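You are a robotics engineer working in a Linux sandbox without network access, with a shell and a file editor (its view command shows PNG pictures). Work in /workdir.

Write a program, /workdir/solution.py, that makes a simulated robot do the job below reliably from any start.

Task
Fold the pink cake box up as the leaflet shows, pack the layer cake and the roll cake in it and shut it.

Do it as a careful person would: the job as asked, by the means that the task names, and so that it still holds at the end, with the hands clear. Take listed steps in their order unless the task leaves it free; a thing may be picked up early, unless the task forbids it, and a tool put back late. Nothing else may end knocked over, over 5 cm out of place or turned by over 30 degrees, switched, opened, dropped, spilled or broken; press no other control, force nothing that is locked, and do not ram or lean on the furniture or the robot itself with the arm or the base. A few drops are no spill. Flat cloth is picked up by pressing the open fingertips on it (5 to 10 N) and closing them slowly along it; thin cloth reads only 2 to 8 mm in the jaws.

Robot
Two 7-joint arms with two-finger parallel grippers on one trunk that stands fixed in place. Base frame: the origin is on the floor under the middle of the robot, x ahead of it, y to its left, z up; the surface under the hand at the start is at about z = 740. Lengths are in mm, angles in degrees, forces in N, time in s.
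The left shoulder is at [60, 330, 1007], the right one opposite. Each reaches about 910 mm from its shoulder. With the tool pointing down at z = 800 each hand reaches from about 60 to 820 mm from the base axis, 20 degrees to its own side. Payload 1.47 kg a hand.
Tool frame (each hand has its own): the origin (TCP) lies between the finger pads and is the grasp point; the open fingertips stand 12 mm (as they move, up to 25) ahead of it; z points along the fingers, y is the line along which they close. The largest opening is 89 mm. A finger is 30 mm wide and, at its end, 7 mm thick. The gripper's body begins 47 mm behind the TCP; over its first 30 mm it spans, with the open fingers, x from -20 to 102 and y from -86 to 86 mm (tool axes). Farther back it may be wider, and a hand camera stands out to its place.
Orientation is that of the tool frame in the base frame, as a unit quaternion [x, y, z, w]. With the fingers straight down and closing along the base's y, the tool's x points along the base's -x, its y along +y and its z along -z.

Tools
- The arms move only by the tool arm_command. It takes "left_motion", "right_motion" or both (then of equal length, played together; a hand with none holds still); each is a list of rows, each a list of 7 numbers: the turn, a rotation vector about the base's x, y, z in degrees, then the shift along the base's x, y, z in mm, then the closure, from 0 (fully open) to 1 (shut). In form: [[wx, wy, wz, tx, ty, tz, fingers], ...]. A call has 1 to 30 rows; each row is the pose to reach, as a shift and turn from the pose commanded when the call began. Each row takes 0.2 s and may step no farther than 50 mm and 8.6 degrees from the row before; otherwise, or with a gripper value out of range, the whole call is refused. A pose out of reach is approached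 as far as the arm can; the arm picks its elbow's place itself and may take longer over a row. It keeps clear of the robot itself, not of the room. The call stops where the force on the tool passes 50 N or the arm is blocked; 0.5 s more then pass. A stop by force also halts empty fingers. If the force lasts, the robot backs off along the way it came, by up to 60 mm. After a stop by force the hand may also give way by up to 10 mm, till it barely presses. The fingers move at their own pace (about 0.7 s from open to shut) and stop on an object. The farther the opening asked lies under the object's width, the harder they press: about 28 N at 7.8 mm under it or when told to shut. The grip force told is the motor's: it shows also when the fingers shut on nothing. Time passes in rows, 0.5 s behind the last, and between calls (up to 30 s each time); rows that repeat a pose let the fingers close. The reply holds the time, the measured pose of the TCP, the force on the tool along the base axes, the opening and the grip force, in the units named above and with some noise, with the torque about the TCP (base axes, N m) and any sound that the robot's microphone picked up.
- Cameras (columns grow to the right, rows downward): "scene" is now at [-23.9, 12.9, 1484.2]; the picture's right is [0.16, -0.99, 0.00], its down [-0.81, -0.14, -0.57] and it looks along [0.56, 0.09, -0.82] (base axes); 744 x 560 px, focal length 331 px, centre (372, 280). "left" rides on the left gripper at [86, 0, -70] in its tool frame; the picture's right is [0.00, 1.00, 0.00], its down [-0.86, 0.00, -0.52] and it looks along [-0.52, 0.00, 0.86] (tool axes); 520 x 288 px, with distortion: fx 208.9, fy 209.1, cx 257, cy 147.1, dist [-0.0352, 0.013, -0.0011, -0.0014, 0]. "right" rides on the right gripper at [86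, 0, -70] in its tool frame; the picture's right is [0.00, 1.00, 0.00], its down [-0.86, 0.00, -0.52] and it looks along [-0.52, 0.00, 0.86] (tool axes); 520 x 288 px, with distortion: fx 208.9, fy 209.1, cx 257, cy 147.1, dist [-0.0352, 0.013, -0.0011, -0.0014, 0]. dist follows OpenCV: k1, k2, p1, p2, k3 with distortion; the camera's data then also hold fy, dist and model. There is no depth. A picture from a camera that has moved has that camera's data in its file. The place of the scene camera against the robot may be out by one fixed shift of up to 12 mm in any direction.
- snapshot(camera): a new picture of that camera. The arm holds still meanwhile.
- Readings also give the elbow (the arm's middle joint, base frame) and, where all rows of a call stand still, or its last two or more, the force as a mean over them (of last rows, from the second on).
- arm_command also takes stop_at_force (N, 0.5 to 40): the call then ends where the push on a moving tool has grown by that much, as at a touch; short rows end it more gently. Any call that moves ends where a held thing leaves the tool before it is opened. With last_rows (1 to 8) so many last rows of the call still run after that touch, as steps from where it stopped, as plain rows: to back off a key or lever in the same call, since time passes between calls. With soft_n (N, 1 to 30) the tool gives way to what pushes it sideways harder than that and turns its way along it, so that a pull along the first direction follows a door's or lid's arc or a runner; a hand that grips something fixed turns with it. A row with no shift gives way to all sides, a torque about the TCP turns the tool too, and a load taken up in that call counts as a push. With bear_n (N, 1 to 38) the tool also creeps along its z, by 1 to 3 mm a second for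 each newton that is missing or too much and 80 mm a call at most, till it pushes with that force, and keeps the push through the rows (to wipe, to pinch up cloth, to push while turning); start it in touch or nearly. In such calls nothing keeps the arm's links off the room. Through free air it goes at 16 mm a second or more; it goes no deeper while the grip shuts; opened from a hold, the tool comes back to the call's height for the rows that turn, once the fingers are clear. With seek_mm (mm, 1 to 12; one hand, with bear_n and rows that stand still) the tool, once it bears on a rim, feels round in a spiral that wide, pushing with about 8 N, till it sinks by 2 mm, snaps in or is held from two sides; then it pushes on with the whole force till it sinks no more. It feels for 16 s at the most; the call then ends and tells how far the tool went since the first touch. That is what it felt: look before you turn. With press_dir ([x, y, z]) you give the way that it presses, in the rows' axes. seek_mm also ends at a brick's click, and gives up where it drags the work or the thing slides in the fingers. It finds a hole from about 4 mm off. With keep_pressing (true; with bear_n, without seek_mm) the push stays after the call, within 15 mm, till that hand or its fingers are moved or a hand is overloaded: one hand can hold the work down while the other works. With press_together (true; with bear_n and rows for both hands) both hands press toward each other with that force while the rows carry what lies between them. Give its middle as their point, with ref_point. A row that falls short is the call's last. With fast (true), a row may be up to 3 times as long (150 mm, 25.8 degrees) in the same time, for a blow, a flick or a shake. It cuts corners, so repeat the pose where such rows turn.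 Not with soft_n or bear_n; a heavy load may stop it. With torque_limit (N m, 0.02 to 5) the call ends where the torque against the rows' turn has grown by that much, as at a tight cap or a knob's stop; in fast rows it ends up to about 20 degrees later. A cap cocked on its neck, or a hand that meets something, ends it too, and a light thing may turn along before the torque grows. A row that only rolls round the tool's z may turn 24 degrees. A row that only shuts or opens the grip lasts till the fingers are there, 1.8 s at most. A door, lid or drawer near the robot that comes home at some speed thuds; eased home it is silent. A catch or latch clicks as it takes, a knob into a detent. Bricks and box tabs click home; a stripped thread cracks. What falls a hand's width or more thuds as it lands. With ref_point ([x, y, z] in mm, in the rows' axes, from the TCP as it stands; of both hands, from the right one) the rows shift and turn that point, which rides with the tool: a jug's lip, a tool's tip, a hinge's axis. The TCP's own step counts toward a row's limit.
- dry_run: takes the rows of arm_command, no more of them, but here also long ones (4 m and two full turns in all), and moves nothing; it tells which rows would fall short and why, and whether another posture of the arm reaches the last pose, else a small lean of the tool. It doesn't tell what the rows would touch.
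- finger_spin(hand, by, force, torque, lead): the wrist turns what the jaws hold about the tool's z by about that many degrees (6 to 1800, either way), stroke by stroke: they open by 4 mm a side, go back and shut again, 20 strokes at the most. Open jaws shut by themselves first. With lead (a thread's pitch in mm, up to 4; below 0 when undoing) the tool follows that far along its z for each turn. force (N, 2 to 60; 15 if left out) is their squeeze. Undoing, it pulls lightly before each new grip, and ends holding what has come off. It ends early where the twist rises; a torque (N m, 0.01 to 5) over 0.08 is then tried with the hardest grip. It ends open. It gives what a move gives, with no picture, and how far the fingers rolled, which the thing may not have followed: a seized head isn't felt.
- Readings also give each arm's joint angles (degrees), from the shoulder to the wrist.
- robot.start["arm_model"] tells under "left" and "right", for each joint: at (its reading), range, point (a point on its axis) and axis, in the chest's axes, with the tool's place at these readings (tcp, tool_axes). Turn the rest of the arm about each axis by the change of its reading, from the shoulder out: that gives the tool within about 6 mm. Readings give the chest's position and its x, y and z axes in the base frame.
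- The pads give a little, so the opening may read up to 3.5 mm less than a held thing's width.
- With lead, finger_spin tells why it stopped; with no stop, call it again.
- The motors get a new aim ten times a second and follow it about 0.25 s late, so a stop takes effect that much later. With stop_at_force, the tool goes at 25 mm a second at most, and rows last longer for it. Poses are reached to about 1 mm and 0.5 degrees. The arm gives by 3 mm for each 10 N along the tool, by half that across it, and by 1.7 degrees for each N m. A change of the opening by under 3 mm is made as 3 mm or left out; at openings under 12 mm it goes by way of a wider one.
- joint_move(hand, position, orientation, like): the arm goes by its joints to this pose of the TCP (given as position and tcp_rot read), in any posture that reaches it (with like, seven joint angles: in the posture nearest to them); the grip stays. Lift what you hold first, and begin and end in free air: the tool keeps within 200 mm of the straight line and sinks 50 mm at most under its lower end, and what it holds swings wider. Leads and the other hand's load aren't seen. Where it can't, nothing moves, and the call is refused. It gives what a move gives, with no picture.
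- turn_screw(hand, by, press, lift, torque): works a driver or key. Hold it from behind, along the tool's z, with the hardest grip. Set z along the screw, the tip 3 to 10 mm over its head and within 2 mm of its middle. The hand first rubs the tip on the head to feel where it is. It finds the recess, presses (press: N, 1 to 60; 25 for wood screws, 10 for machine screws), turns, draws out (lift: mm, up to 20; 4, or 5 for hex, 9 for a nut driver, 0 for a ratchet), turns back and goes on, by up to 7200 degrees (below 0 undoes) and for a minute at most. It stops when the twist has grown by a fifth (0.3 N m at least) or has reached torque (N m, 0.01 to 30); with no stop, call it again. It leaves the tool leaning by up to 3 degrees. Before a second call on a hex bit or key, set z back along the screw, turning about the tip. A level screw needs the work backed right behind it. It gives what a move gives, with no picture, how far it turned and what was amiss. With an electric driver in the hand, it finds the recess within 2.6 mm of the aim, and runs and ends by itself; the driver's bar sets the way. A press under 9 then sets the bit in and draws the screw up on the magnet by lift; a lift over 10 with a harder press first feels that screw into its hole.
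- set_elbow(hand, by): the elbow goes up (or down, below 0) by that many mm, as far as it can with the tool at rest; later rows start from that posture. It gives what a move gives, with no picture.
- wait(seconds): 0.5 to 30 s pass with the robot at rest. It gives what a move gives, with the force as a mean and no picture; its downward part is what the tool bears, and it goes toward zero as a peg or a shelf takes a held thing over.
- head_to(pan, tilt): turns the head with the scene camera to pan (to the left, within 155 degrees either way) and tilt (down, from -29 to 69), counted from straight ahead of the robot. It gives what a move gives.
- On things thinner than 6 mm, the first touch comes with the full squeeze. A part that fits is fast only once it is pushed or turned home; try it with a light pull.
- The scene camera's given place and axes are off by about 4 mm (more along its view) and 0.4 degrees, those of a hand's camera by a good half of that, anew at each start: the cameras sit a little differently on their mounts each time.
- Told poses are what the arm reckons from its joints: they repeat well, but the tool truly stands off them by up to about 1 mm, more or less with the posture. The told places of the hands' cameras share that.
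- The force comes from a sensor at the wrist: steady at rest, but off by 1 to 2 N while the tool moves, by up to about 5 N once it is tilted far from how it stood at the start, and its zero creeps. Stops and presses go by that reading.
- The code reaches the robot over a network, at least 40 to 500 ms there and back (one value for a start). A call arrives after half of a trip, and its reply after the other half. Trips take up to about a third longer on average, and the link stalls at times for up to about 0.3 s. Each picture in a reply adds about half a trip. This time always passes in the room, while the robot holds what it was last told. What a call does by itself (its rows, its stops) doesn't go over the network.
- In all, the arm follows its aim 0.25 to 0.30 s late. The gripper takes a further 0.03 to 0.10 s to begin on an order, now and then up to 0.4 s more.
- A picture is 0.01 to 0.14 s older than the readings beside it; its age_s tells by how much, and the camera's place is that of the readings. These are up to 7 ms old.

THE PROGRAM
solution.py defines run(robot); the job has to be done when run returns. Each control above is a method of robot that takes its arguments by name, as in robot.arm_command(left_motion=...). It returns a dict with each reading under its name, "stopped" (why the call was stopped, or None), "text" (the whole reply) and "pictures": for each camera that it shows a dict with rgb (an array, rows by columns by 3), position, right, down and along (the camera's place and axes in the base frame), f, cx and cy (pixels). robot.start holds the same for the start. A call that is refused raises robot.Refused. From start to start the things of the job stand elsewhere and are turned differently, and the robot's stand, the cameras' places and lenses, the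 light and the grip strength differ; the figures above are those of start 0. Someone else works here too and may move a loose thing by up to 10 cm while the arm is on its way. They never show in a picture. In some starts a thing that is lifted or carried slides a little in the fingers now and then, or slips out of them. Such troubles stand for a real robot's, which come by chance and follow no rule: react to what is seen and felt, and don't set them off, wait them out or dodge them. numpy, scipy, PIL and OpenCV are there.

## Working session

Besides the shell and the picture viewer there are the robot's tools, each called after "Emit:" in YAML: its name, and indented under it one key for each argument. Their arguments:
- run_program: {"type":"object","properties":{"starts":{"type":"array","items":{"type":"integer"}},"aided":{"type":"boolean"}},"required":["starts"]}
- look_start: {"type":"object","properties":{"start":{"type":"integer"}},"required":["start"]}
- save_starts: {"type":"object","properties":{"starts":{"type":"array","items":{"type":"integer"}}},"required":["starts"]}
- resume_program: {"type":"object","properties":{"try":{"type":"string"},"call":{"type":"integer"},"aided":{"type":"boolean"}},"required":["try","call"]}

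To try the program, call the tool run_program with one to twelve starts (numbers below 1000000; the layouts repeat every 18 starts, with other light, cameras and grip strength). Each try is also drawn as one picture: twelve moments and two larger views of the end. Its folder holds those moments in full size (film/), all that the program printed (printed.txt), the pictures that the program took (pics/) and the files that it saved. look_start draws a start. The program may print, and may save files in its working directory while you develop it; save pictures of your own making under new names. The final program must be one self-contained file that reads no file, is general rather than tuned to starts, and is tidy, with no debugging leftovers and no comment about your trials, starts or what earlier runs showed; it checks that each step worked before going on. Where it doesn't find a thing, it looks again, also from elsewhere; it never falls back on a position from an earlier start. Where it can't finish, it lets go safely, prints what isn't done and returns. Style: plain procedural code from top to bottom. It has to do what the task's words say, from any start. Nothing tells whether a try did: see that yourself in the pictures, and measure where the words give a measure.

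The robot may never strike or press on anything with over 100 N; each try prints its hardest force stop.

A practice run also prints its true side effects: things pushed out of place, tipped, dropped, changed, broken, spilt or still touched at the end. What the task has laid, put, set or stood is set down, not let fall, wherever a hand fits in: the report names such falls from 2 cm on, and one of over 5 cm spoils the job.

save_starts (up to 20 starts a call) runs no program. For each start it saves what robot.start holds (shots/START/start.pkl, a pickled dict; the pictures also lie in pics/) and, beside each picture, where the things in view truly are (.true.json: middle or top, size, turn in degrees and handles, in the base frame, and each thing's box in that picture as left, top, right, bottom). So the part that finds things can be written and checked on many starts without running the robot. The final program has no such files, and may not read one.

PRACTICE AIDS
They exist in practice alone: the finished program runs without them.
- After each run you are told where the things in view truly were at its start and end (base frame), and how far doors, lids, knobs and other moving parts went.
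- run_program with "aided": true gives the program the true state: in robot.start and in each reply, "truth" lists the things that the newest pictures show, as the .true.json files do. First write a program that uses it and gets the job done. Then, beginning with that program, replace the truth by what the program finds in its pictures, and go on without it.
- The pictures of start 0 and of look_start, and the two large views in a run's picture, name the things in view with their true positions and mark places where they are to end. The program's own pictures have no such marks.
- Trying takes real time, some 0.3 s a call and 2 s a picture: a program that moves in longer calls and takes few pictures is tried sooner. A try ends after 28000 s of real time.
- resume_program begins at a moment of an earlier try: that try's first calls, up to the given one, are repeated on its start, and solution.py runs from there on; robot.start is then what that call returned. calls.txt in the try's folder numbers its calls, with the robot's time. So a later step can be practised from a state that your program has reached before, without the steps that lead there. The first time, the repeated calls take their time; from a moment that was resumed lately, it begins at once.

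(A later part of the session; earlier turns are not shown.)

View /workdir/tmp/a.png

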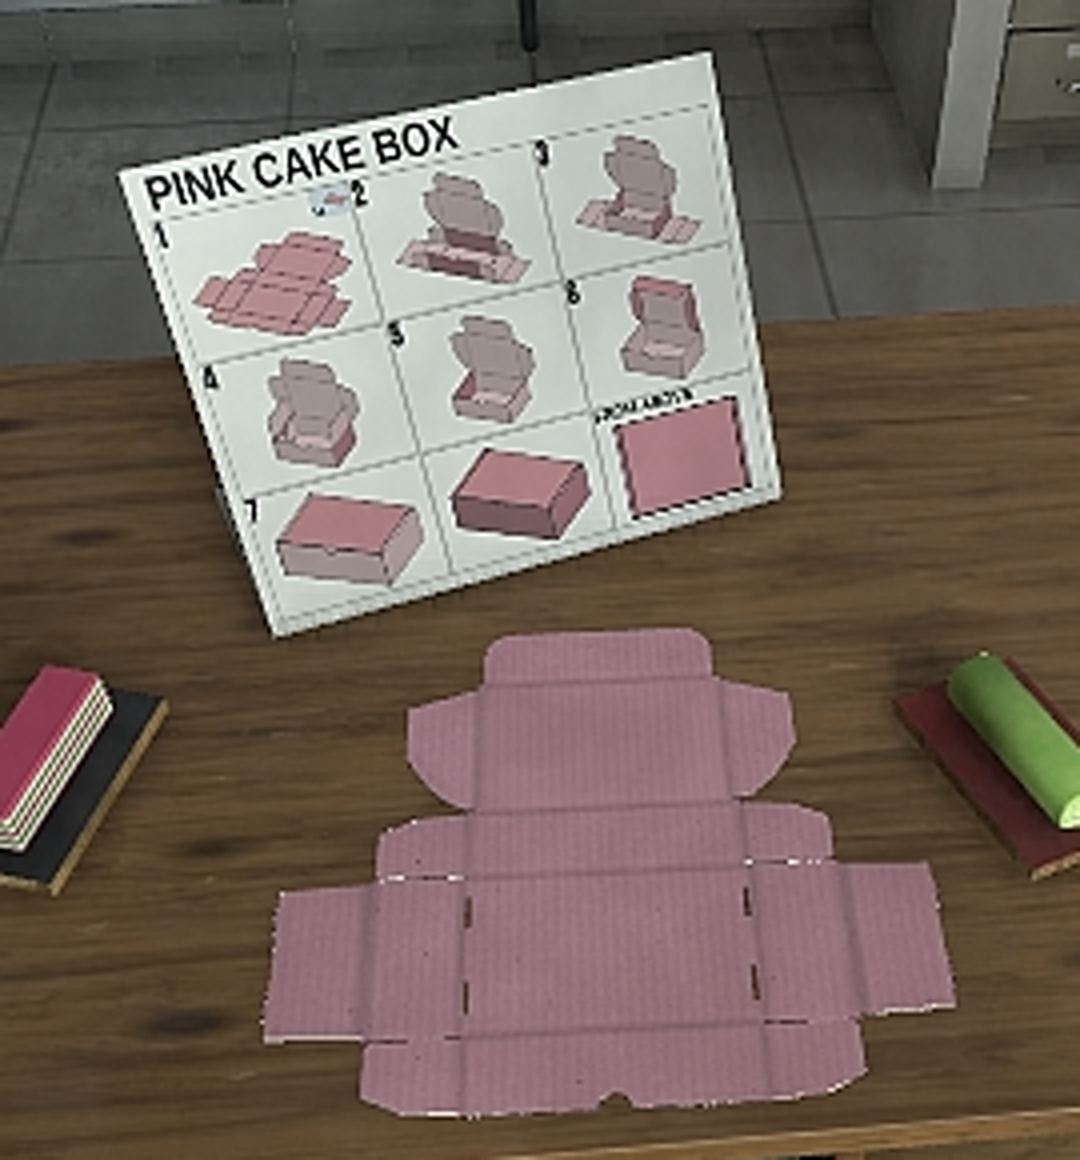

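```bash
cd /workdir; python3 -c "
import json,numpy as np,collections
acc=collections.defaultdict(list)
for s in range(18):
    T=json.load(open(f'shots/{s}/pics/000_scene.true.json'))['things']
    b=[t for t in T if t['name']=='pink cake box'][0]
    a=np.radians(b['yaw']+90)
    R=np.array([[np.cos(a),-np.sin(a),0],[np.sin(a),np.cos(a),0],[0,0,1]])
    c=np.array(b['centre'])
    for t in T:
        if 'pivot' in t:
            f=lambda p:R.T@(np.array(p)-c)
            acc[t['name']].append(np.r_[f(t['centre']),f(t['pivot']),R.T@np.array(t['axis']),f(t['handles'][0]) if 'handles' in t else [0,0,0],t['shut_open']])
np.set_printoptions(precision=1,suppress=True,linewidth=200)
for k in sorted(acc):
    print(f'{k[14:]:20s}',np.mean(acc[k],0))
"
```

```text
back wall            [92.4 -0.1  0.  63.4 -0.1  0.   0.  -1.   0.   0.   0.   0.  90.   0. ]
front wall           [-92.3  -0.2   0.  -63.8  -0.2   0.   -0.    1.    0.    0.    0.    0.   90.    0. ]
left back ear        [ 90.6 122.    0.   92.6  93.7   0.    1.    0.    0.   86.4 145.    0.   90.    0. ]
left front ear       [-91.3 121.4   0.  -93.1  93.1   0.    1.    0.    0.  -87.2 144.6   0.   90.    0. ]
left inner wall      [ -0.5 187.2   0.   -0.5 158.6   0.    1.    0.    0.   -0.6 207.8   0.   90.    0. ]
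left lid wing        [186.  109.9   0.  182.6  88.    0.    1.    0.    0.  200.  130.    0.   90.    0. ]
left outer wall      [ -0.2 125.    0.   -0.3  95.9   0.    1.    0.    0.    0.    0.    0.   90.    0. ]
left wall top        [ -0.2 156.2   0.   -0.5 153.7   0.    1.    0.    0.    0.    0.    0.   90.    0. ]
lid                  [184.    0.2   0.  121.5   0.3   0.    0.   -1.    0.    0.    0.    0.   90.    0. ]
right back ear       [  91.  -121.7    0.    92.9  -93.3    0.    -1.    -0.     0.    86.9 -144.9    0.    90.     0. ]
right front ear      [ -90.9 -121.9    0.   -93.2  -93.7    0.    -1.    -0.     0.   -87.  -145.3    0.    90.     0. ]
right inner wall     [   0.2 -187.2    0.     0.1 -158.7    0.    -1.    -0.     0.     0.2 -208.2    0.    90.     0. ]
right lid wing       [ 186.5 -109.     0.   183.3  -87.1    0.    -1.    -0.     0.   200.6 -128.7    0.    90.     0. ]
right outer wall     [  -0.  -125.1    0.     0.   -95.9    0.    -1.    -0.     0.     0.     0.     0.    90.     0. ]
right wall top       [   0.1 -156.3    0.    -0.1 -154.     0.    -1.    -0.     0.     0.     0.     0.    90.     0. ]
tuck flap            [272.2   0.5   0.  245.7   0.3   0.    0.   -1.    0.  290.1   0.2   0.   90.    0. ]
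```

```bash
cd /workdir; cat > vis.py <<'EOF'
import pickle,cv2,numpy as np,json
def ray(p,uv):
    uv=np.atleast_2d(np.array(uv,float))
    K=np.array([[p['f'],0,p['cx']],[0,p.get('fy',p['f']),p['cy']],[0,0,1]])
    n=cv2.undistortPoints(uv[:,None,:],K,np.array(p.get('dist',np.zeros(5)),float))[:,0]
    return n[:,:1]*np.array(p['right'])+n[:,1:]*np.array(p['down'])+np.array(p['along'])
def onz(p,uv,z):
    d=ray(p,uv);o=np.array(p['position'])
    return o+d*((z-o[2])/d[:,2:3])
def proj(p,X):
    X=np.atleast_2d(np.array(X,float))-np.array(p['position'])
    c=np.c_[X@np.array(p['right']),X@np.array(p['down']),X@np.array(p['along'])]
    x,y=c[:,0]/c[:,2],c[:,1]/c[:,2]
    k1,k2,p1,p2,k3=p.get('dist',np.zeros(5))
    r2=x*x+y*y;g=1+k1*r2+k2*r2*r2+k3*r2**3
    xd=x*g+2*p1*x*y+p2*(r2+2*x*x);yd=y*g+p1*(r2+2*y*y)+2*p2*x*y
    return np.c_[p['f']*xd+p['cx'],p.get('fy',p['f'])*yd+p['cy']]
def load(path):
    p=json.load(open(path[:-4]+'.json'));p['rgb']=cv2.imread(path)[:,:,::-1].copy();return p
def topview(p,x0,x1,y0,y1,z=741,s=1.0):
    xs=np.arange(x1,x0,-1/s);ys=np.arange(y1,y0,-1/s)
    X,Y=np.meshgrid(xs,ys,indexing='ij')
    uv=proj(p,np.c_[X.ravel(),Y.ravel(),np.full(X.size,z)]).reshape(*X.shape,2).astype(np.float32)
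    return cv2.remap(p['rgb'],uv[...,0],uv[...,1],cv2.INTER_CUBIC)
EOF
python3 -c "
from vis import *
ims=[]
for s in range(18):
    d=pickle.load(open(f'shots/{s}/start.pkl','rb'))
    p=d['pictures']['scene']
    t=topview(p,100,1150,-700,700,741,0.35)
    for x in range(100,1150,100): cv2.line(t,(0,int((1150-x)*.35)),(10 if x%500 else 25,int((1150-x)*.35)),(255,255,0),1)
    cv2.putText(t,str(s),(30,30),0,1,(255,255,0),2)
    ims.append(t)
ims+= [ims[0]*0]*2
m=np.vstack([np.hstack(ims[4*k:4*k+4]) for k in range(5)])
cv2.imwrite('tmp/a.png',m[:,:,::-1])
p=pickle.load(open(f'shots/1/start.pkl','rb'))['pictures']['scene']
print(onz(p,[(268.75,168.75),(395,134)],740))
"
```

```text
[[ 873.97334838  226.58627155  740.        ]
 [1007.29776118 -171.08390956  740.        ]]
```

View /workdir/tmp/a.png

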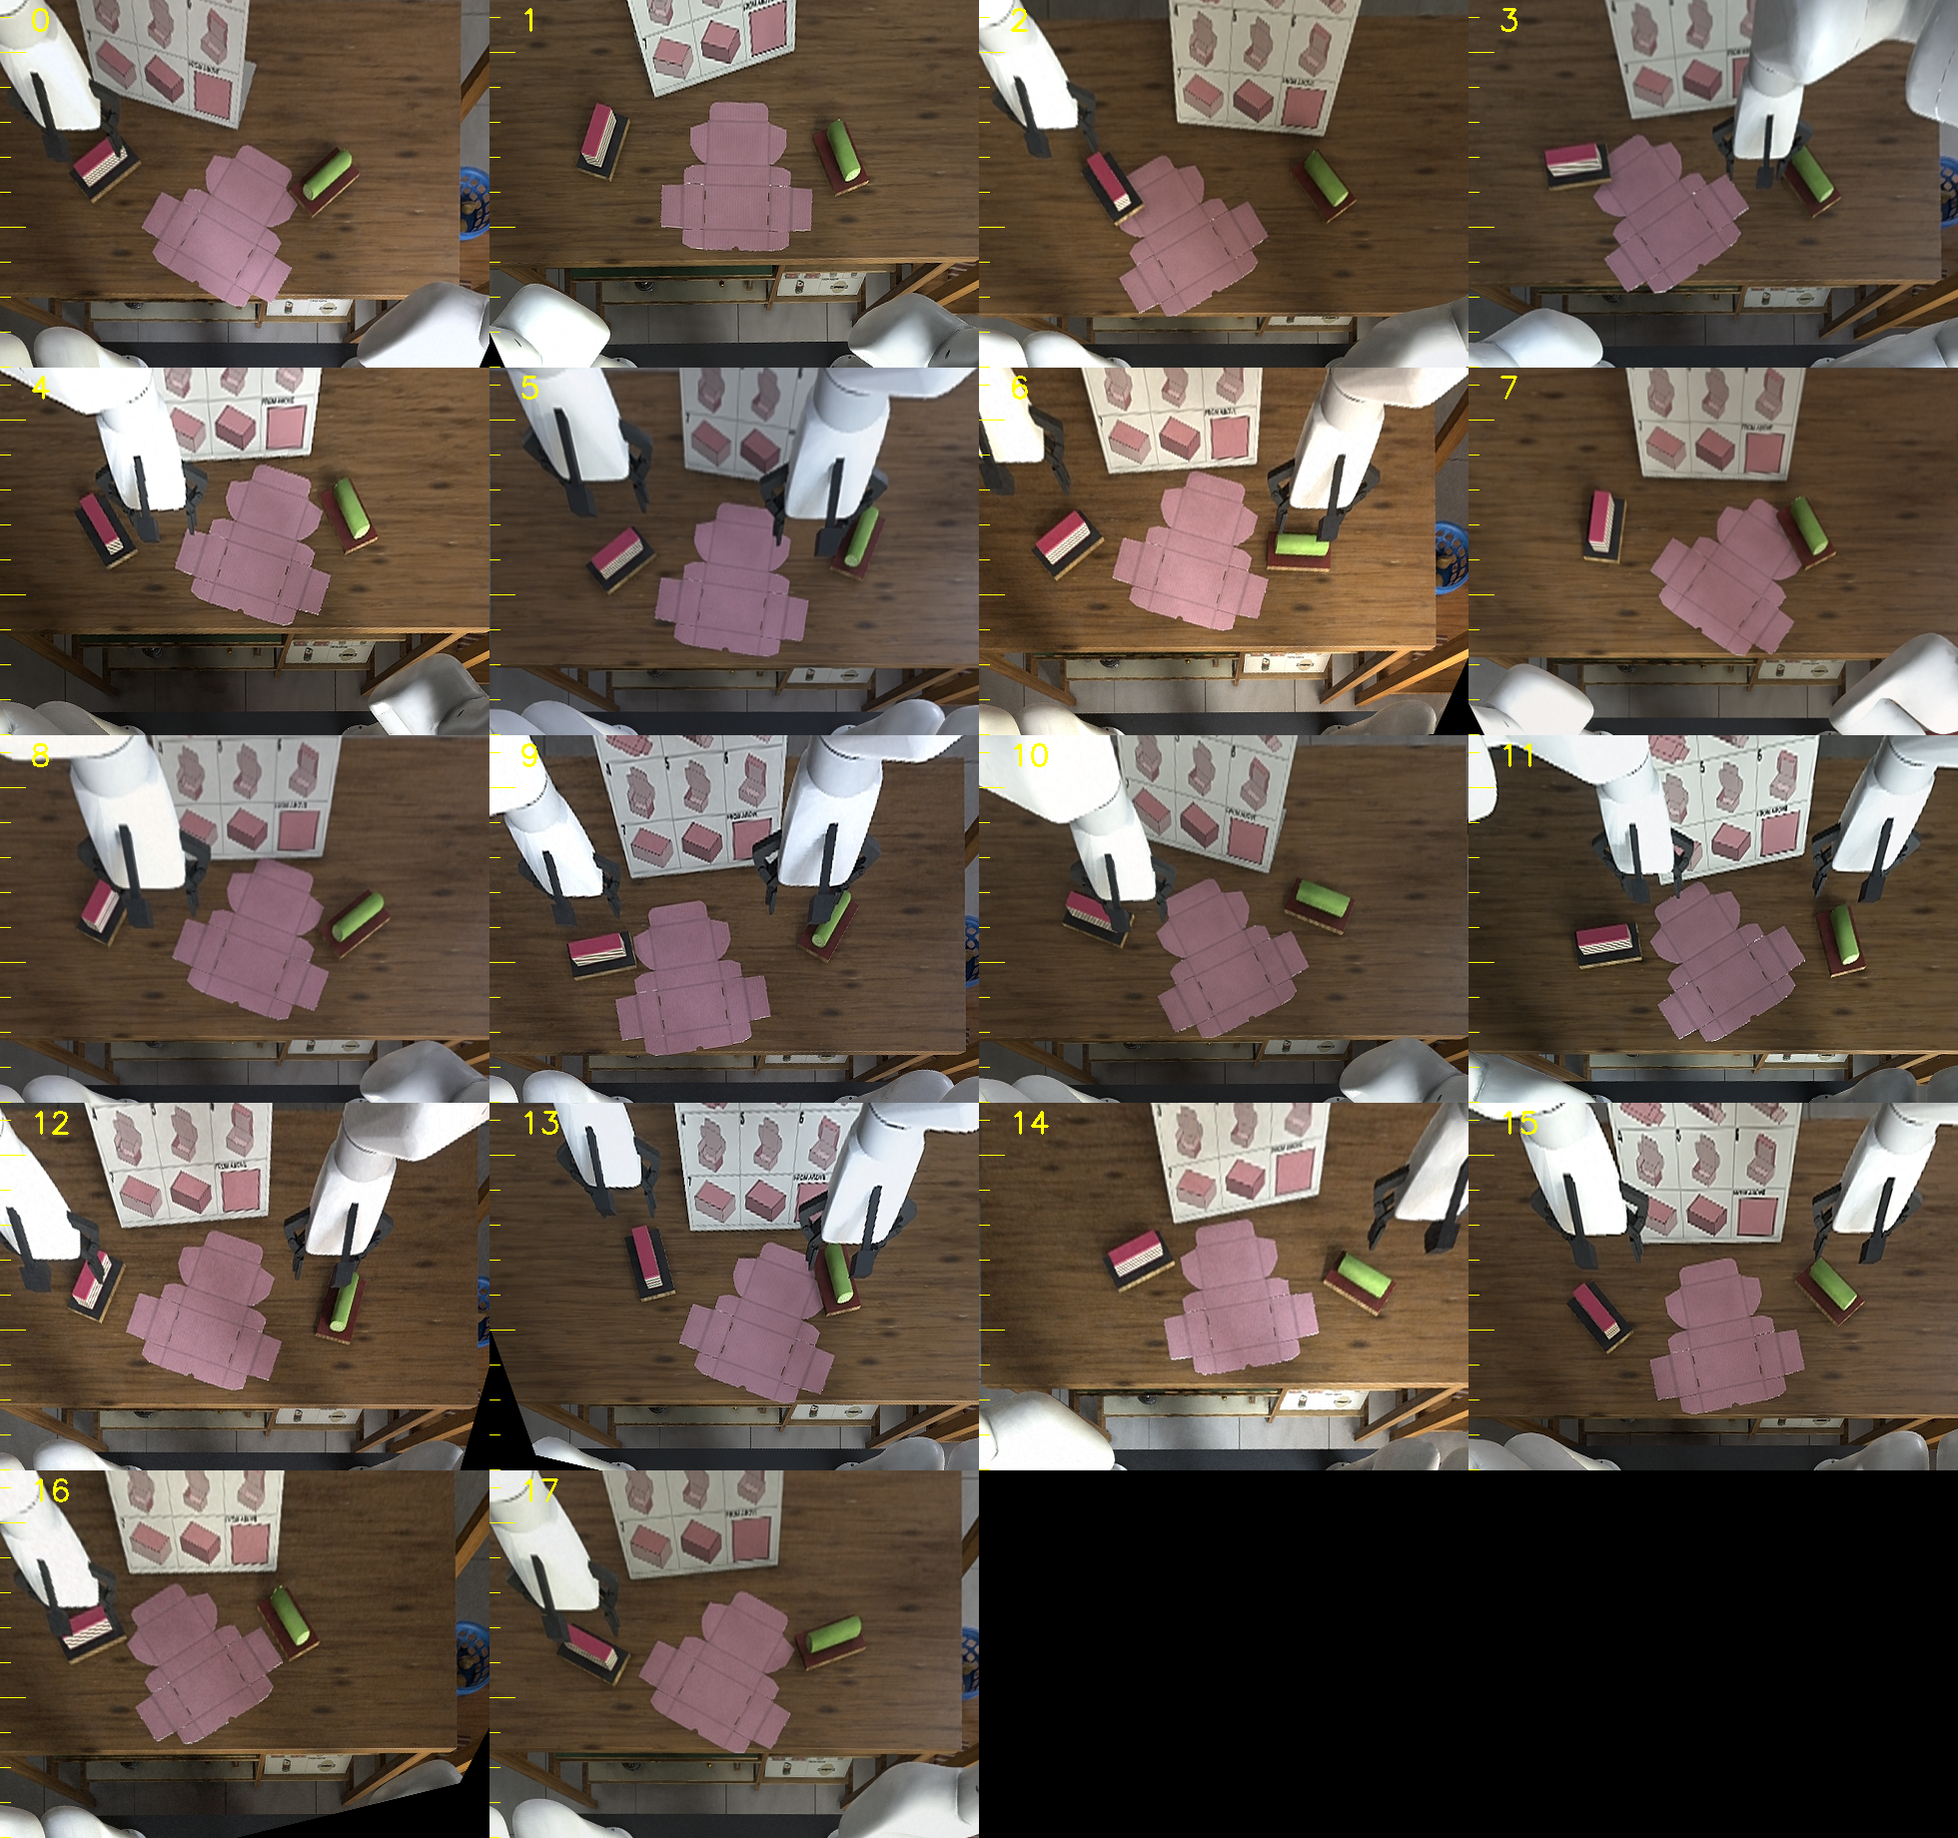

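```bash
cd /workdir; cat > lib0.py <<'EOF'
import numpy as np, cv2, json, pickle
from scipy.spatial.transform import Rotation as Rot, Slerp
np.set_printoptions(precision=1, suppress=True, linewidth=200)
S = {}
HANDS = ('left', 'right')
def A(*a): return np.array(a, float)
def unit(v):
    v = np.array(v, float); return v / np.linalg.norm(v)
def rot(axis, deg): return Rot.from_rotvec(unit(axis) * np.radians(deg)).as_matrix()
def frame(z, x):
    z = unit(z); x = np.array(x, float); x = unit(x - z * (x @ z))
    return np.column_stack([x, np.cross(z, x), z])
DOWN = frame([0, 0, -1], [-1, 0, 0])
def meas(h):
    r = S['r']; return np.array(r[h + '_position'], float), Rot.from_quat(r[h + '_tcp_rot']).as_matrix()
def init(robot):
    S['robot'] = robot; S['r'] = robot.start
    for h in HANDS:
        p, R = meas(h)
        w = S['r'][h + '_gripper_width']
        S[h] = [p, R, float(np.clip(1 - w / 89, 0, 1)) if 3 < w < 86 else float(w <= 3)]
def lerp(a, b, t):
    d = Rot.from_matrix(b[1] @ a[1].T).as_rotvec()
    return [a[0] + (b[0] - a[0]) * t, Rot.from_rotvec(d * t).as_matrix() @ a[1], b[2]]
def need(a, b, mm, deg):
    return max(np.linalg.norm(b[0] - a[0]) / mm, np.degrees(Rot.from_matrix(b[1] @ a[1].T).magnitude()) / deg)
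def play(paths, mm=40, deg=8, hold=0, **kw):
    """paths: {hand: [(p,R,g), ...]} equal length"""
    cur = {h: list(S[h]) for h in paths}; seq = {h: [] for h in paths}
    for k in range(max(len(v) for v in paths.values())):
        nxt = {}
        for h, v in paths.items():
            w = v[min(k, len(v) - 1)]
            nxt[h] = [cur[h][i] if w[i] is None else (np.array(w[i], float) if i < 2 else w[i]) for i in range(3)]
        n = max(1, int(np.ceil(max(need(cur[h], nxt[h], mm, deg) for h in paths) - 1e-6)))
        for h in paths:
            seq[h] += [lerp(cur[h], nxt[h], (i + 1) / n) for i in range(n)]
        cur = nxt
    for h in paths: seq[h] += [seq[h][-1]] * hold
    N = len(next(iter(seq.values())))
    for i in range(0, N, 30):
        args = {}
        for h in paths:
            p0, R0, _ = S[h]
            args[h + '_motion'] = [[*np.degrees(Rot.from_matrix(R @ R0.T).as_rotvec()).tolist(), *(p - p0).tolist(), float(g)] for p, R, g in seq[h][i:i + 30]]
        r = S['r'] = S['robot'].arm_command(**args, **kw)
        for h in paths:
            S[h] = list(seq[h][i:i + 30][-1])
            p, R = meas(h)
            if r['stopped'] or 'bear_n' in kw or 'soft_n' in kw or np.linalg.norm(p - S[h][0]) > 12:
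                S[h][0], S[h][1] = p, R
        if r['stopped']:
            print('   stopped:', r['stopped']); break
    return r
def go(h, p=None, R=None, g=None, **kw): return play({h: [(p, R, g)]}, **kw)
def snap(c):
    r = S['robot'].snapshot(camera=c); S['snap'] = r
    return r['pictures'][c]
def show(tag, *hs):
    r = S['r']
    for h in hs or HANDS:
        print(tag, h, np.array(r[h + '_position']), 'F', np.array(r[h + '_force']), 'w', r[h + '_gripper_width'], 'q', np.array(r[h + '_joint angles']).round().astype(int))
def truth(r=None):
    r = r or S.get('snap', S['r'])
    t = r.get('truth'); 
    if isinstance(t, dict): t = t.get('things', t)
    return {x['name'].replace('pink cake box ', ''): x for x in t}
def angles(tag=''):
    T = truth(); b = T.get('pink cake box', {})
    print(tag, 'box', b.get('centre'), b.get('yaw'), b.get('tilt'), {k: round(v['now']) for k, v in T.items() if 'now' in v})
EOF
cat > e1.py <<'EOF'
def run(robot):
    init(robot)
    print(robot.start.keys()); print(robot.start.get('truth'))
    r=go('left',[520,60,1050],rot([0,1,0],-35)@DOWN)
    print(r['text']); print(r.keys(), r['pictures'].keys()); print(r.get('truth'))
    snap('left')
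    go('left',[770,80,960],rot([0,0,1],10)@rot([0,1,0],-35)@DOWN); show('a'); snap('left')
    go('left',[830,130,985],rot([0,0,1],15)@rot([0,1,0],-35)@DOWN); show('a'); snap('left')
    go('left',[870,0,985],rot([0,0,1],15)@rot([0,1,0],-35)@DOWN); show('a'); snap('left')
    go('left',[820,110,860],rot([0,0,1],15)@rot([0,1,0],-35)@DOWN); show('a'); snap('left')
    go('left',[850,0,860],rot([0,0,1],15)@rot([0,1,0],-35)@DOWN); show('a'); snap('left')
    go('left',[600,0,900],rot([0,1,0],30)@DOWN); show('a'); snap('left')
    go('left',[560,90,800],rot([0,1,0],30)@DOWN); show('a'); snap('left')
    go('left',[560,150,800],rot([0,1,0],30)@DOWN); show('a'); snap('left')
    go('left',[740,0,850],rot([0,1,0],30)@DOWN); show('a'); snap('left')
    snap('scene'); angles()
EOF
cat lib0.py e1.py > solution.py
```

```text
(no output)
```

Emit:
run_program:
  starts: [1]
  aided: true

```text
start 1: the program ran to its end; ended at 19 s after 21 calls; force stops 0; side effects: none; picture: runs/002_start1/film.png
truly, at the start (base frame, mm): pink cake box middle [550.0, -13.0, 741.0], turned -92.0 degrees; layer cake middle [731.0, 365.0, 769.0], turned -19.0 degrees; pink cake box inside top [554.0, -13.0, 742.0], turned -92.0 degrees; roll cake middle [679.0, -310.0, 769.0], turned -159.0 degrees
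truly, at the end (base frame, mm): pink cake box middle [550.0, -13.0, 741.0], turned -92.0 degrees; layer cake middle [731.0, 365.0, 769.0], turned -19.0 degrees; pink cake box inside top [554.0, -13.0, 742.0], turned -92.0 degrees; roll cake middle [679.0, -310.0, 769.0], turned -159.0 degrees; pink cake box left outer wall middle [555.0, 112.0, 741.0], turned to 0.0 degrees (shut 90.0, open 0.0); pink cake box left wall top middle [556.0, 143.0, 741.0], turned to 0.0 degrees (shut 90.0, open 0.0); pink cake box left back ear middle [646.0, 105.0, 741.0], turned to 0.0 degrees (shut 90.0, open 0.0); pink cake box left inner wall middle [557.0, 174.0, 741.0], turned to 0.0 degrees (shut 90.0, open 0.0); pink cake box left front ear middle [464.0, 112.0, 741.0], turned to -0.0 degrees (shut 90.0, open 0.0); pink cake box back wall middle [642.0, -16.0, 741.0], turned to -0.0 degrees (shut 90.0, open 0.0); pink cake box left lid wing middle [740.0, 89.0, 741.0], turned to 0.0 degrees (shut 90.0, open 0.0); pink cake box front wall middle [458.0, -9.0, 741.0], turned to 0.0 degrees (shut 90.0, open 0.0); pink cake box lid middle [734.0, -20.0, 741.0], turned to 0.0 degrees (shut 90.0, open 0.0); pink cake box right back ear middle [636.0, -138.0, 741.0], turned to 0.0 degrees (shut 90.0, open 0.0); pink cake box right outer wall middle [545.0, -138.0, 741.0], turned to 0.0 degrees (shut 90.0, open 0.0); pink cake box tuck flap middle [822.0, -24.0, 741.0], turned to -0.0 degrees (shut 90.0, open 0.0)
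truly, parts that move: pink cake box left outer wall turns from 90 (shut) to 0 (open) degrees: 0 at the start, 0 to 0 on the way, 0 at the end; pink cake box left front ear turns from 90 (shut) to 0 (open) degrees: -0 at the start, -0 to -0 on the way, -0 at the end; pink cake box left wall top turns from 90 (shut) to 0 (open) degrees: 0 at the start, 0 to 0 on the way, 0 at the end; pink cake box front wall turns from 90 (shut) to 0 (open) degrees: 0 at the start, 0 to 0 on the way, 0 at the end; pink cake box left inner wall turns from 90 (shut) to 0 (open) degrees: 0 at the start, 0 to 0 on the way, 0 at the end; pink cake box left back ear turns from 90 (shut) to 0 (open) degrees: 0 at the start, 0 to 0 on the way, 0 at the end; pink cake box back wall turns from 90 (shut) to 0 (open) degrees: -0 at the start, -0 to -0 on the way, -0 at the end; pink cake box right outer wall turns from 90 (shut) to 0 (open) degrees: 0 at the start, 0 to 0 on the way, 0 at the end
[90.0, 0.0]}, {'name': 'pink cake box left lid wing', 'centre': [740.0, 89.0, 741.0], 'handles': [[755.0, 109.0, 741.0]], 'moves': 'turns', 'axis': [1.0, -0.04, 0.0], 'pivot': [736.0, 67.0, 741.0], 'now': 0.0, 'shut_open': [90.0, 0.0]}, {'name': 'pink cake box lid', 'centre': [734.0, -20.0, 741.0], 'moves': 'turns', 'axis': [-0.04, -1.0, 0.0], 'pivot': [671.0, -18.0, 741.0], 'now': 0.0, 'shut_open': [90.0, 0.0]}, {'name': 'pink cake box right back ear', 'centre': [636.0, -138.0, 741.0], 'handles': [[631.0, -161.0, 741.0]], 'moves': 'turns', 'axis': [-1.0, 0.04, 0.0], 'pivot': [639.0, -110.0, 741.0], 'now': 0.0, 'shut_open': [90.0, 0.0]}]
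a left [701.7  74.9 984.6] F [-0.3  0.2  0.4] w 88.8 q [-101  -88   72   90   90   72  176]
a right [ 354.5 -601.3 1031.2] F [-0.1  0.2  0.2] w 88.8 q [-36 -15  -6 122  -2  73 139]
a left [704.1  76.2 984.4] F [0.  0.  0.2] w 88.8 q [-101  -86   74   89   89   71  175]
a right [ 354.5 -601.4 1031.2] F [0.2 0.1 0. ] w 88.8 q [-36 -15  -6 122  -2  73 139]
a left [704.   76.5 984.4] F [0.  0.  0.3] w 88.8 q [-101  -86   74   89   89   71  176]
a right [ 354.5 -601.4 1031.2] F [0.  0.1 0.2] w 88.8 q [-36 -15  -6 122  -2  73 139]
a left [705.3  76.1 982.4] F [0.1 0.1 0.1] w 88.8 q [-102  -88   72   89   91   73  176]
a right [ 354.6 -601.4 1031.2] F [ 0.1 -0.1  0.2] w 88.8 q [-36 -15  -6 122  -2  73 139]
a left [706.2  76.2 981.6] F [0.  0.1 0. ] w 88.8 q [-101  -86   74   89   89   71  176]
a right [ 354.5 -601.4 1031.2] F [0.1 0.1 0.2] w 88.8 q [-36 -15  -6 122  -2  73 139]
a left [702.5  73.5 978.9] F [0.1 0.2 0.3] w 88.8 q [-102  -86   73   88   89   74  176]
a right [ 354.6 -601.3 1031.2] F [0.2 0.  0.2] w 88.8 q [-36 -15  -6 122  -2  73 139]
a left [560.7  89.5 799.3] F [-0.1  0.2  0.1] w 88.8 q [-125  -81   96   61   76  118  173]
a right [ 354.5 -601.4 1031.2] F [0.  0.  0.3] w 88.8 q [-36 -15  -6 122  -2  73 139]
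a left [560.2 149.3 799.1] F [0.  0.1 0.3] w 88.8 q [-125  -82   95   70   73  118  164]
a right [ 354.5 -601.4 1031.2] F [0.1 0.1 0.1] w 88.8 q [-36 -15  -6 122  -2  73 139]
a left [596.8 117.9 809.3] F [-0.1  0.1  0.1] w 88.8 q [-137  -88   82   46   92  127  176]
a right [ 354.5 -601.4 1031.2] F [0.  0.2 0.2] w 88.8 q [-36 -15  -6 122  -2  73 139]
 box [550.0, -13.0, 741.0] -92.0 0 {'left outer wall': 0, 'left wall top': 0, 'left back ear': 0, 'left inner wall': 0, 'left front ear': 0, 'back wall': 0, 'left lid wing': 0, 'front wall': 0, 'lid': 0, 'right back ear': 0, 'right outer wall': 0, 'tuck flap': 0}
```

```bash
cd /workdir; ls runs/002_start1 runs/002_start1/pics runs/002_start1/film; cut -c1-400 runs/002_start1/printed.txt | head -40; cat runs/002_start1/calls.txt | cut -c1-200
```

```text
runs/002_start1:
calls.txt
film
film.png
pics
printed.txt
solution.py

runs/002_start1/film:
00_0s.png
01_0s.png
02_7s.png
03_7s.png
04_12s.png
05_12s.png
06_18s.png
07_18s.png
08_19s.png
09_19s.png
10_19s.png
11_19s.png

runs/002_start1/pics:
000_left.json
000_left.png
000_right.json
000_right.png
000_scene.json
000_scene.png
002_left.json
002_left.png
005_left.json
005_left.png
007_left.json
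007_left.png
009_left.json
009_left.png
011_left.json
011_left.png
013_left.json
013_left.png
016_left.json
016_left.png
018_left.json
018_left.png
020_left.json
020_left.png
023_left.json
023_left.png
024_scene.json
024_scene.png
dict_keys(['stopped', 'text', 'time_s', 'left_position', 'left_tcp_rot', 'left_force', 'left_moment', 'left_gripper_width', 'left_gripper_force', 'left_joint angles', 'left_elbow', 'right_position', 'right_tcp_rot', 'right_force', 'right_moment', 'right_gripper_width', 'right_gripper_force', 'right_joint angles', 'right_elbow', 'chest position', 'chest axes', 'head pan, tilt', 'truth', 'pictures',
[{'name': 'pink cake box', 'centre': [550.0, -13.0, 741.0], 'size': [191.0, 127.0, 2.0], 'yaw': -92.0, 'tilt': 0, 'foot_top_z': [740.0, 742.0]}, {'name': 'layer cake', 'centre': [731.0, 365.0, 769.0], 'size': [140.0, 42.0, 34.0], 'yaw': -19.0, 'tilt': 0, 'foot_top_z': [752.0, 786.0]}, {'name': 'pink cake box inside', 'top': [554.0, -13.0, 742.0], 'size': [152.0, 101.0], 'yaw': -92.0}, {'name': 'ro
time_s: 4.4
left_position: [520.3, 60.4, 1049.9]
left_tcp_rot: [-0.001, 0.954, -0.001, 0.3]
left_force: [0.1, 0.1, 0.2]
left_moment: [0.0, 0.03, -0.01]
left_gripper_width: 88.8
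left_gripper_force: 0.1
left_joint angles: [-57.9, -60.6, 70.6, 120.9, 58.1, 55.0, 175.2]
left_elbow: [-29.1, 95.0, 1166.0]
right_position: [354.6, -601.4, 1031.2]
right_tcp_rot: [0.0, 1.0, 0.0, 0.0]
right_force: [0.1, 0.1, 0.0]
right_moment: [-0.02, 0.02, 0.0]
right_gripper_width: 88.8
right_gripper_force: 0.1
right_joint angles: [-35.8, -15.2, -6.1, 122.0, -1.7, 73.1, 138.8]
right_elbow: [35.1, -319.0, 1303.0]
left joints allow a turn about the tool's z of: [360.0, 0.0]
chest position: [0.0, -0.2, 1006.8]
chest axes: [[1.0, 0.0, 0.0], [0.0, 1.0, 0.0], [0.0, 0.0, 1.0]]
head pan, tilt: [-5.0, 57.2]
dict_keys(['stopped', 'text', 'time_s', 'left_position', 'left_tcp_rot', 'left_force', 'left_moment', 'left_gripper_width', 'left_gripper_force', 'left_joint angles', 'left_elbow', 'right_position', 'right_tcp_rot', 'right_force', 'right_moment', 'right_gripper_width', 'right_gripper_force', 'right_joint angles', 'right_elbow', "left joints allow a turn about the tool's z of", 'chest position', 'c
[{'name': 'pink cake box', 'centre': [550.0, -13.0, 741.0], 'size': [191.0, 127.0, 2.0], 'yaw': -92.0, 'tilt': 0, 'foot_top_z': [740.0, 742.0]}, {'name': 'layer cake', 'centre': [731.0, 365.0, 769.0], 'size': [140.0, 42.0, 34.0], 'yaw': -19.0, 'tilt': 0, 'foot_top_z': [752.0, 786.0]}, {'name': 'pink cake box inside', 'top': [554.0, -13.0, 742.0], 'size': [152.0, 101.0], 'yaw': -92.0}, {'name': 'ro
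a left [701.7  74.9 984.6] F [-0.3  0.2  0.4] w 88.8 q [-101  -88   72   90   90   72  176]
a right [ 354.5 -601.3 1031.2] F [-0.1  0.2  0.2] w 88.8 q [-36 -15  -6 122  -2  73 139]
a left [704.1  76.2 984.4] F [0.  0.  0.2] w 88.8 q [-101  -86   74   89   89   71  175]
a right [ 354.5 -601.4 1031.2] F [0.2 0.1 0. ] w 88.8 q [-36 -15  -6 122  -2  73 139]
a left [704.   76.5 984.4] F [0.  0.  0.3] w 88.8 q [-101  -86   74   89   89   71  176]
a right [ 354.5 -601.4 1031.2] F [0.  0.1 0.2] w 88.8 q [-36 -15  -6 122  -2  73 139]
a left [705.3  76.1 982.4] F [0.1 0.1 0.1] w 88.8 q [-102  -88   72   89   91   73  176]
a right [ 354.6 -601.4 1031.2] F [ 0.1 -0.1  0.2] w 88.8 q [-36 -15  -6 122  -2  73 139]
a left [706.2  76.2 981.6] F [0.  0.1 0. ] w 88.8 q [-101  -86   74   89   89   71  176]
a right [ 354.5 -601.4 1031.2] F [0.1 0.1 0.2] w 88.8 q [-36 -15  -6 122  -2  73 139]
a left [702.5  73.5 978.9] F [0.1 0.2 0.3] w 88.8 q [-102  -86   73   88   89   74  176]
a right [ 354.6 -601.3 1031.2] F [0.2 0.  0.2] w 88.8 q [-36 -15  -6 122  -2  73 139]
a left [560.7  89.5 799.3] F [-0.1  0.2  0.1] w 88.8 q [-125  -81   96   61   76  118  173]
a right [ 354.5 -601.4 1031.2] F [0.  0.  0.3] w 88.8 q [-36 -15  -6 122  -2  73 139]
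a left [560.2 149.3 799.1] F [0.  0.1 0.3] w 88.8 q [-125  -82   95   70   73  118  164]
1 4.4 s arm_command
2 4.5 s snapshot
3 7.2 s arm_command
4 7.4 s snapshot
5 8.3 s arm_command
6 8.4 s snapshot
7 9.3 s arm_command
8 9.4 s snapshot
9 10.3 s arm_command
10 10.4 s snapshot
11 11.3 s arm_command
12 11.4 s snapshot
13 12.3 s arm_command
14 12.5 s snapshot
15 15.6 s arm_command
16 15.7 s snapshot
17 16.8 s arm_command
18 16.9 s snapshot
19 18.3 s arm_command
20 18.4 s snapshot
21 18.5 s snapshot
```

View /workdir/runs/002_start1/film.png

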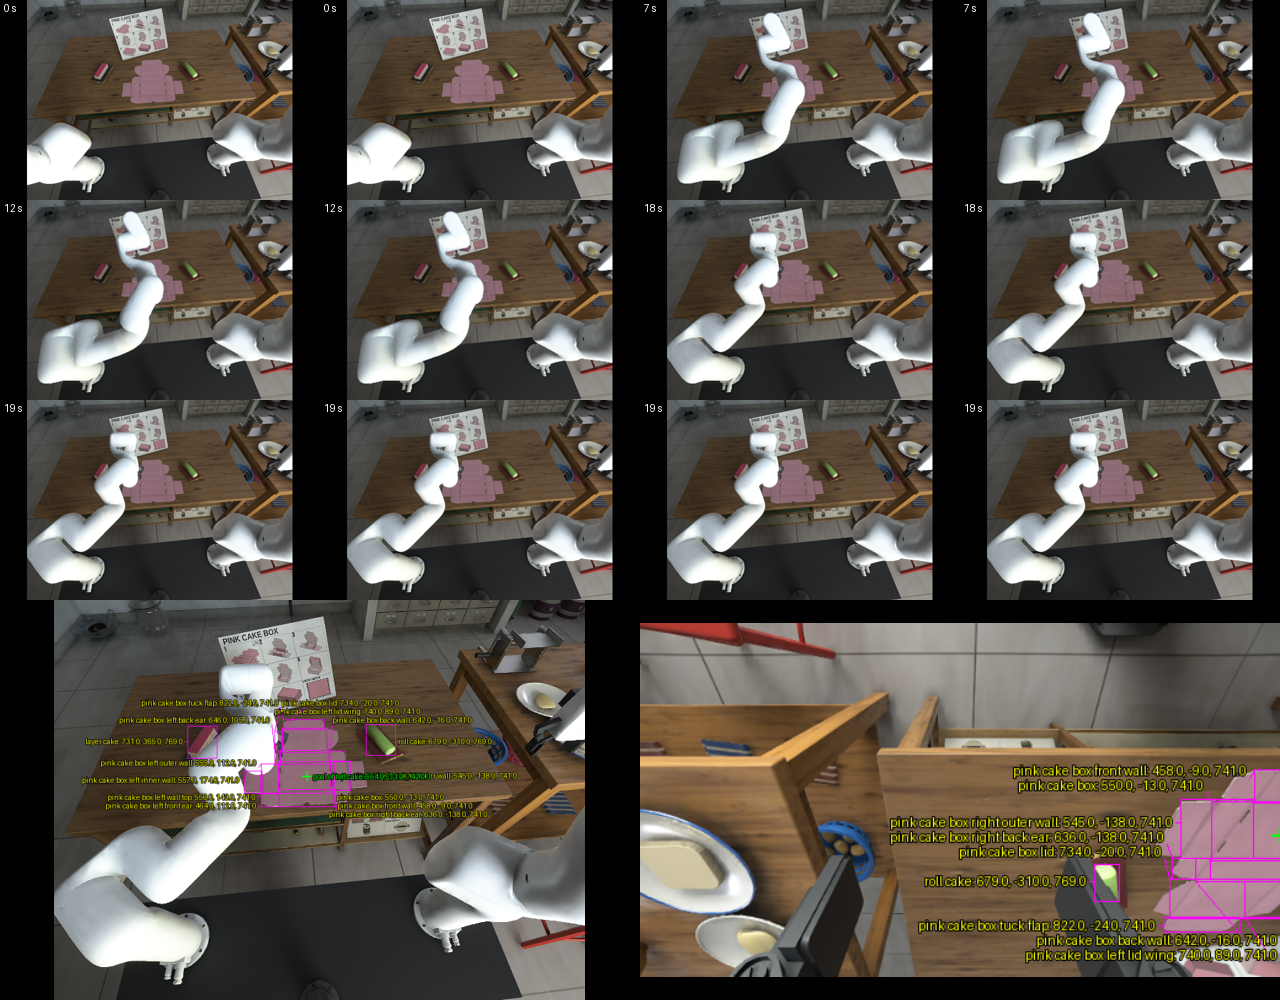

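```bash
cd /workdir; python3 -c "
import cv2,numpy as np
a=[cv2.resize(cv2.rotate(cv2.imread(f'runs/002_start1/pics/{n}_left.png'),cv2.ROTATE_180),None,fx=2,fy=2,interpolation=cv2.INTER_CUBIC) for n in ['005','018','020','023']]
cv2.imwrite('tmp/a.png',np.vstack([np.hstack(a[:2]),np.hstack(a[2:])]))"
```

```text
(no output)
```

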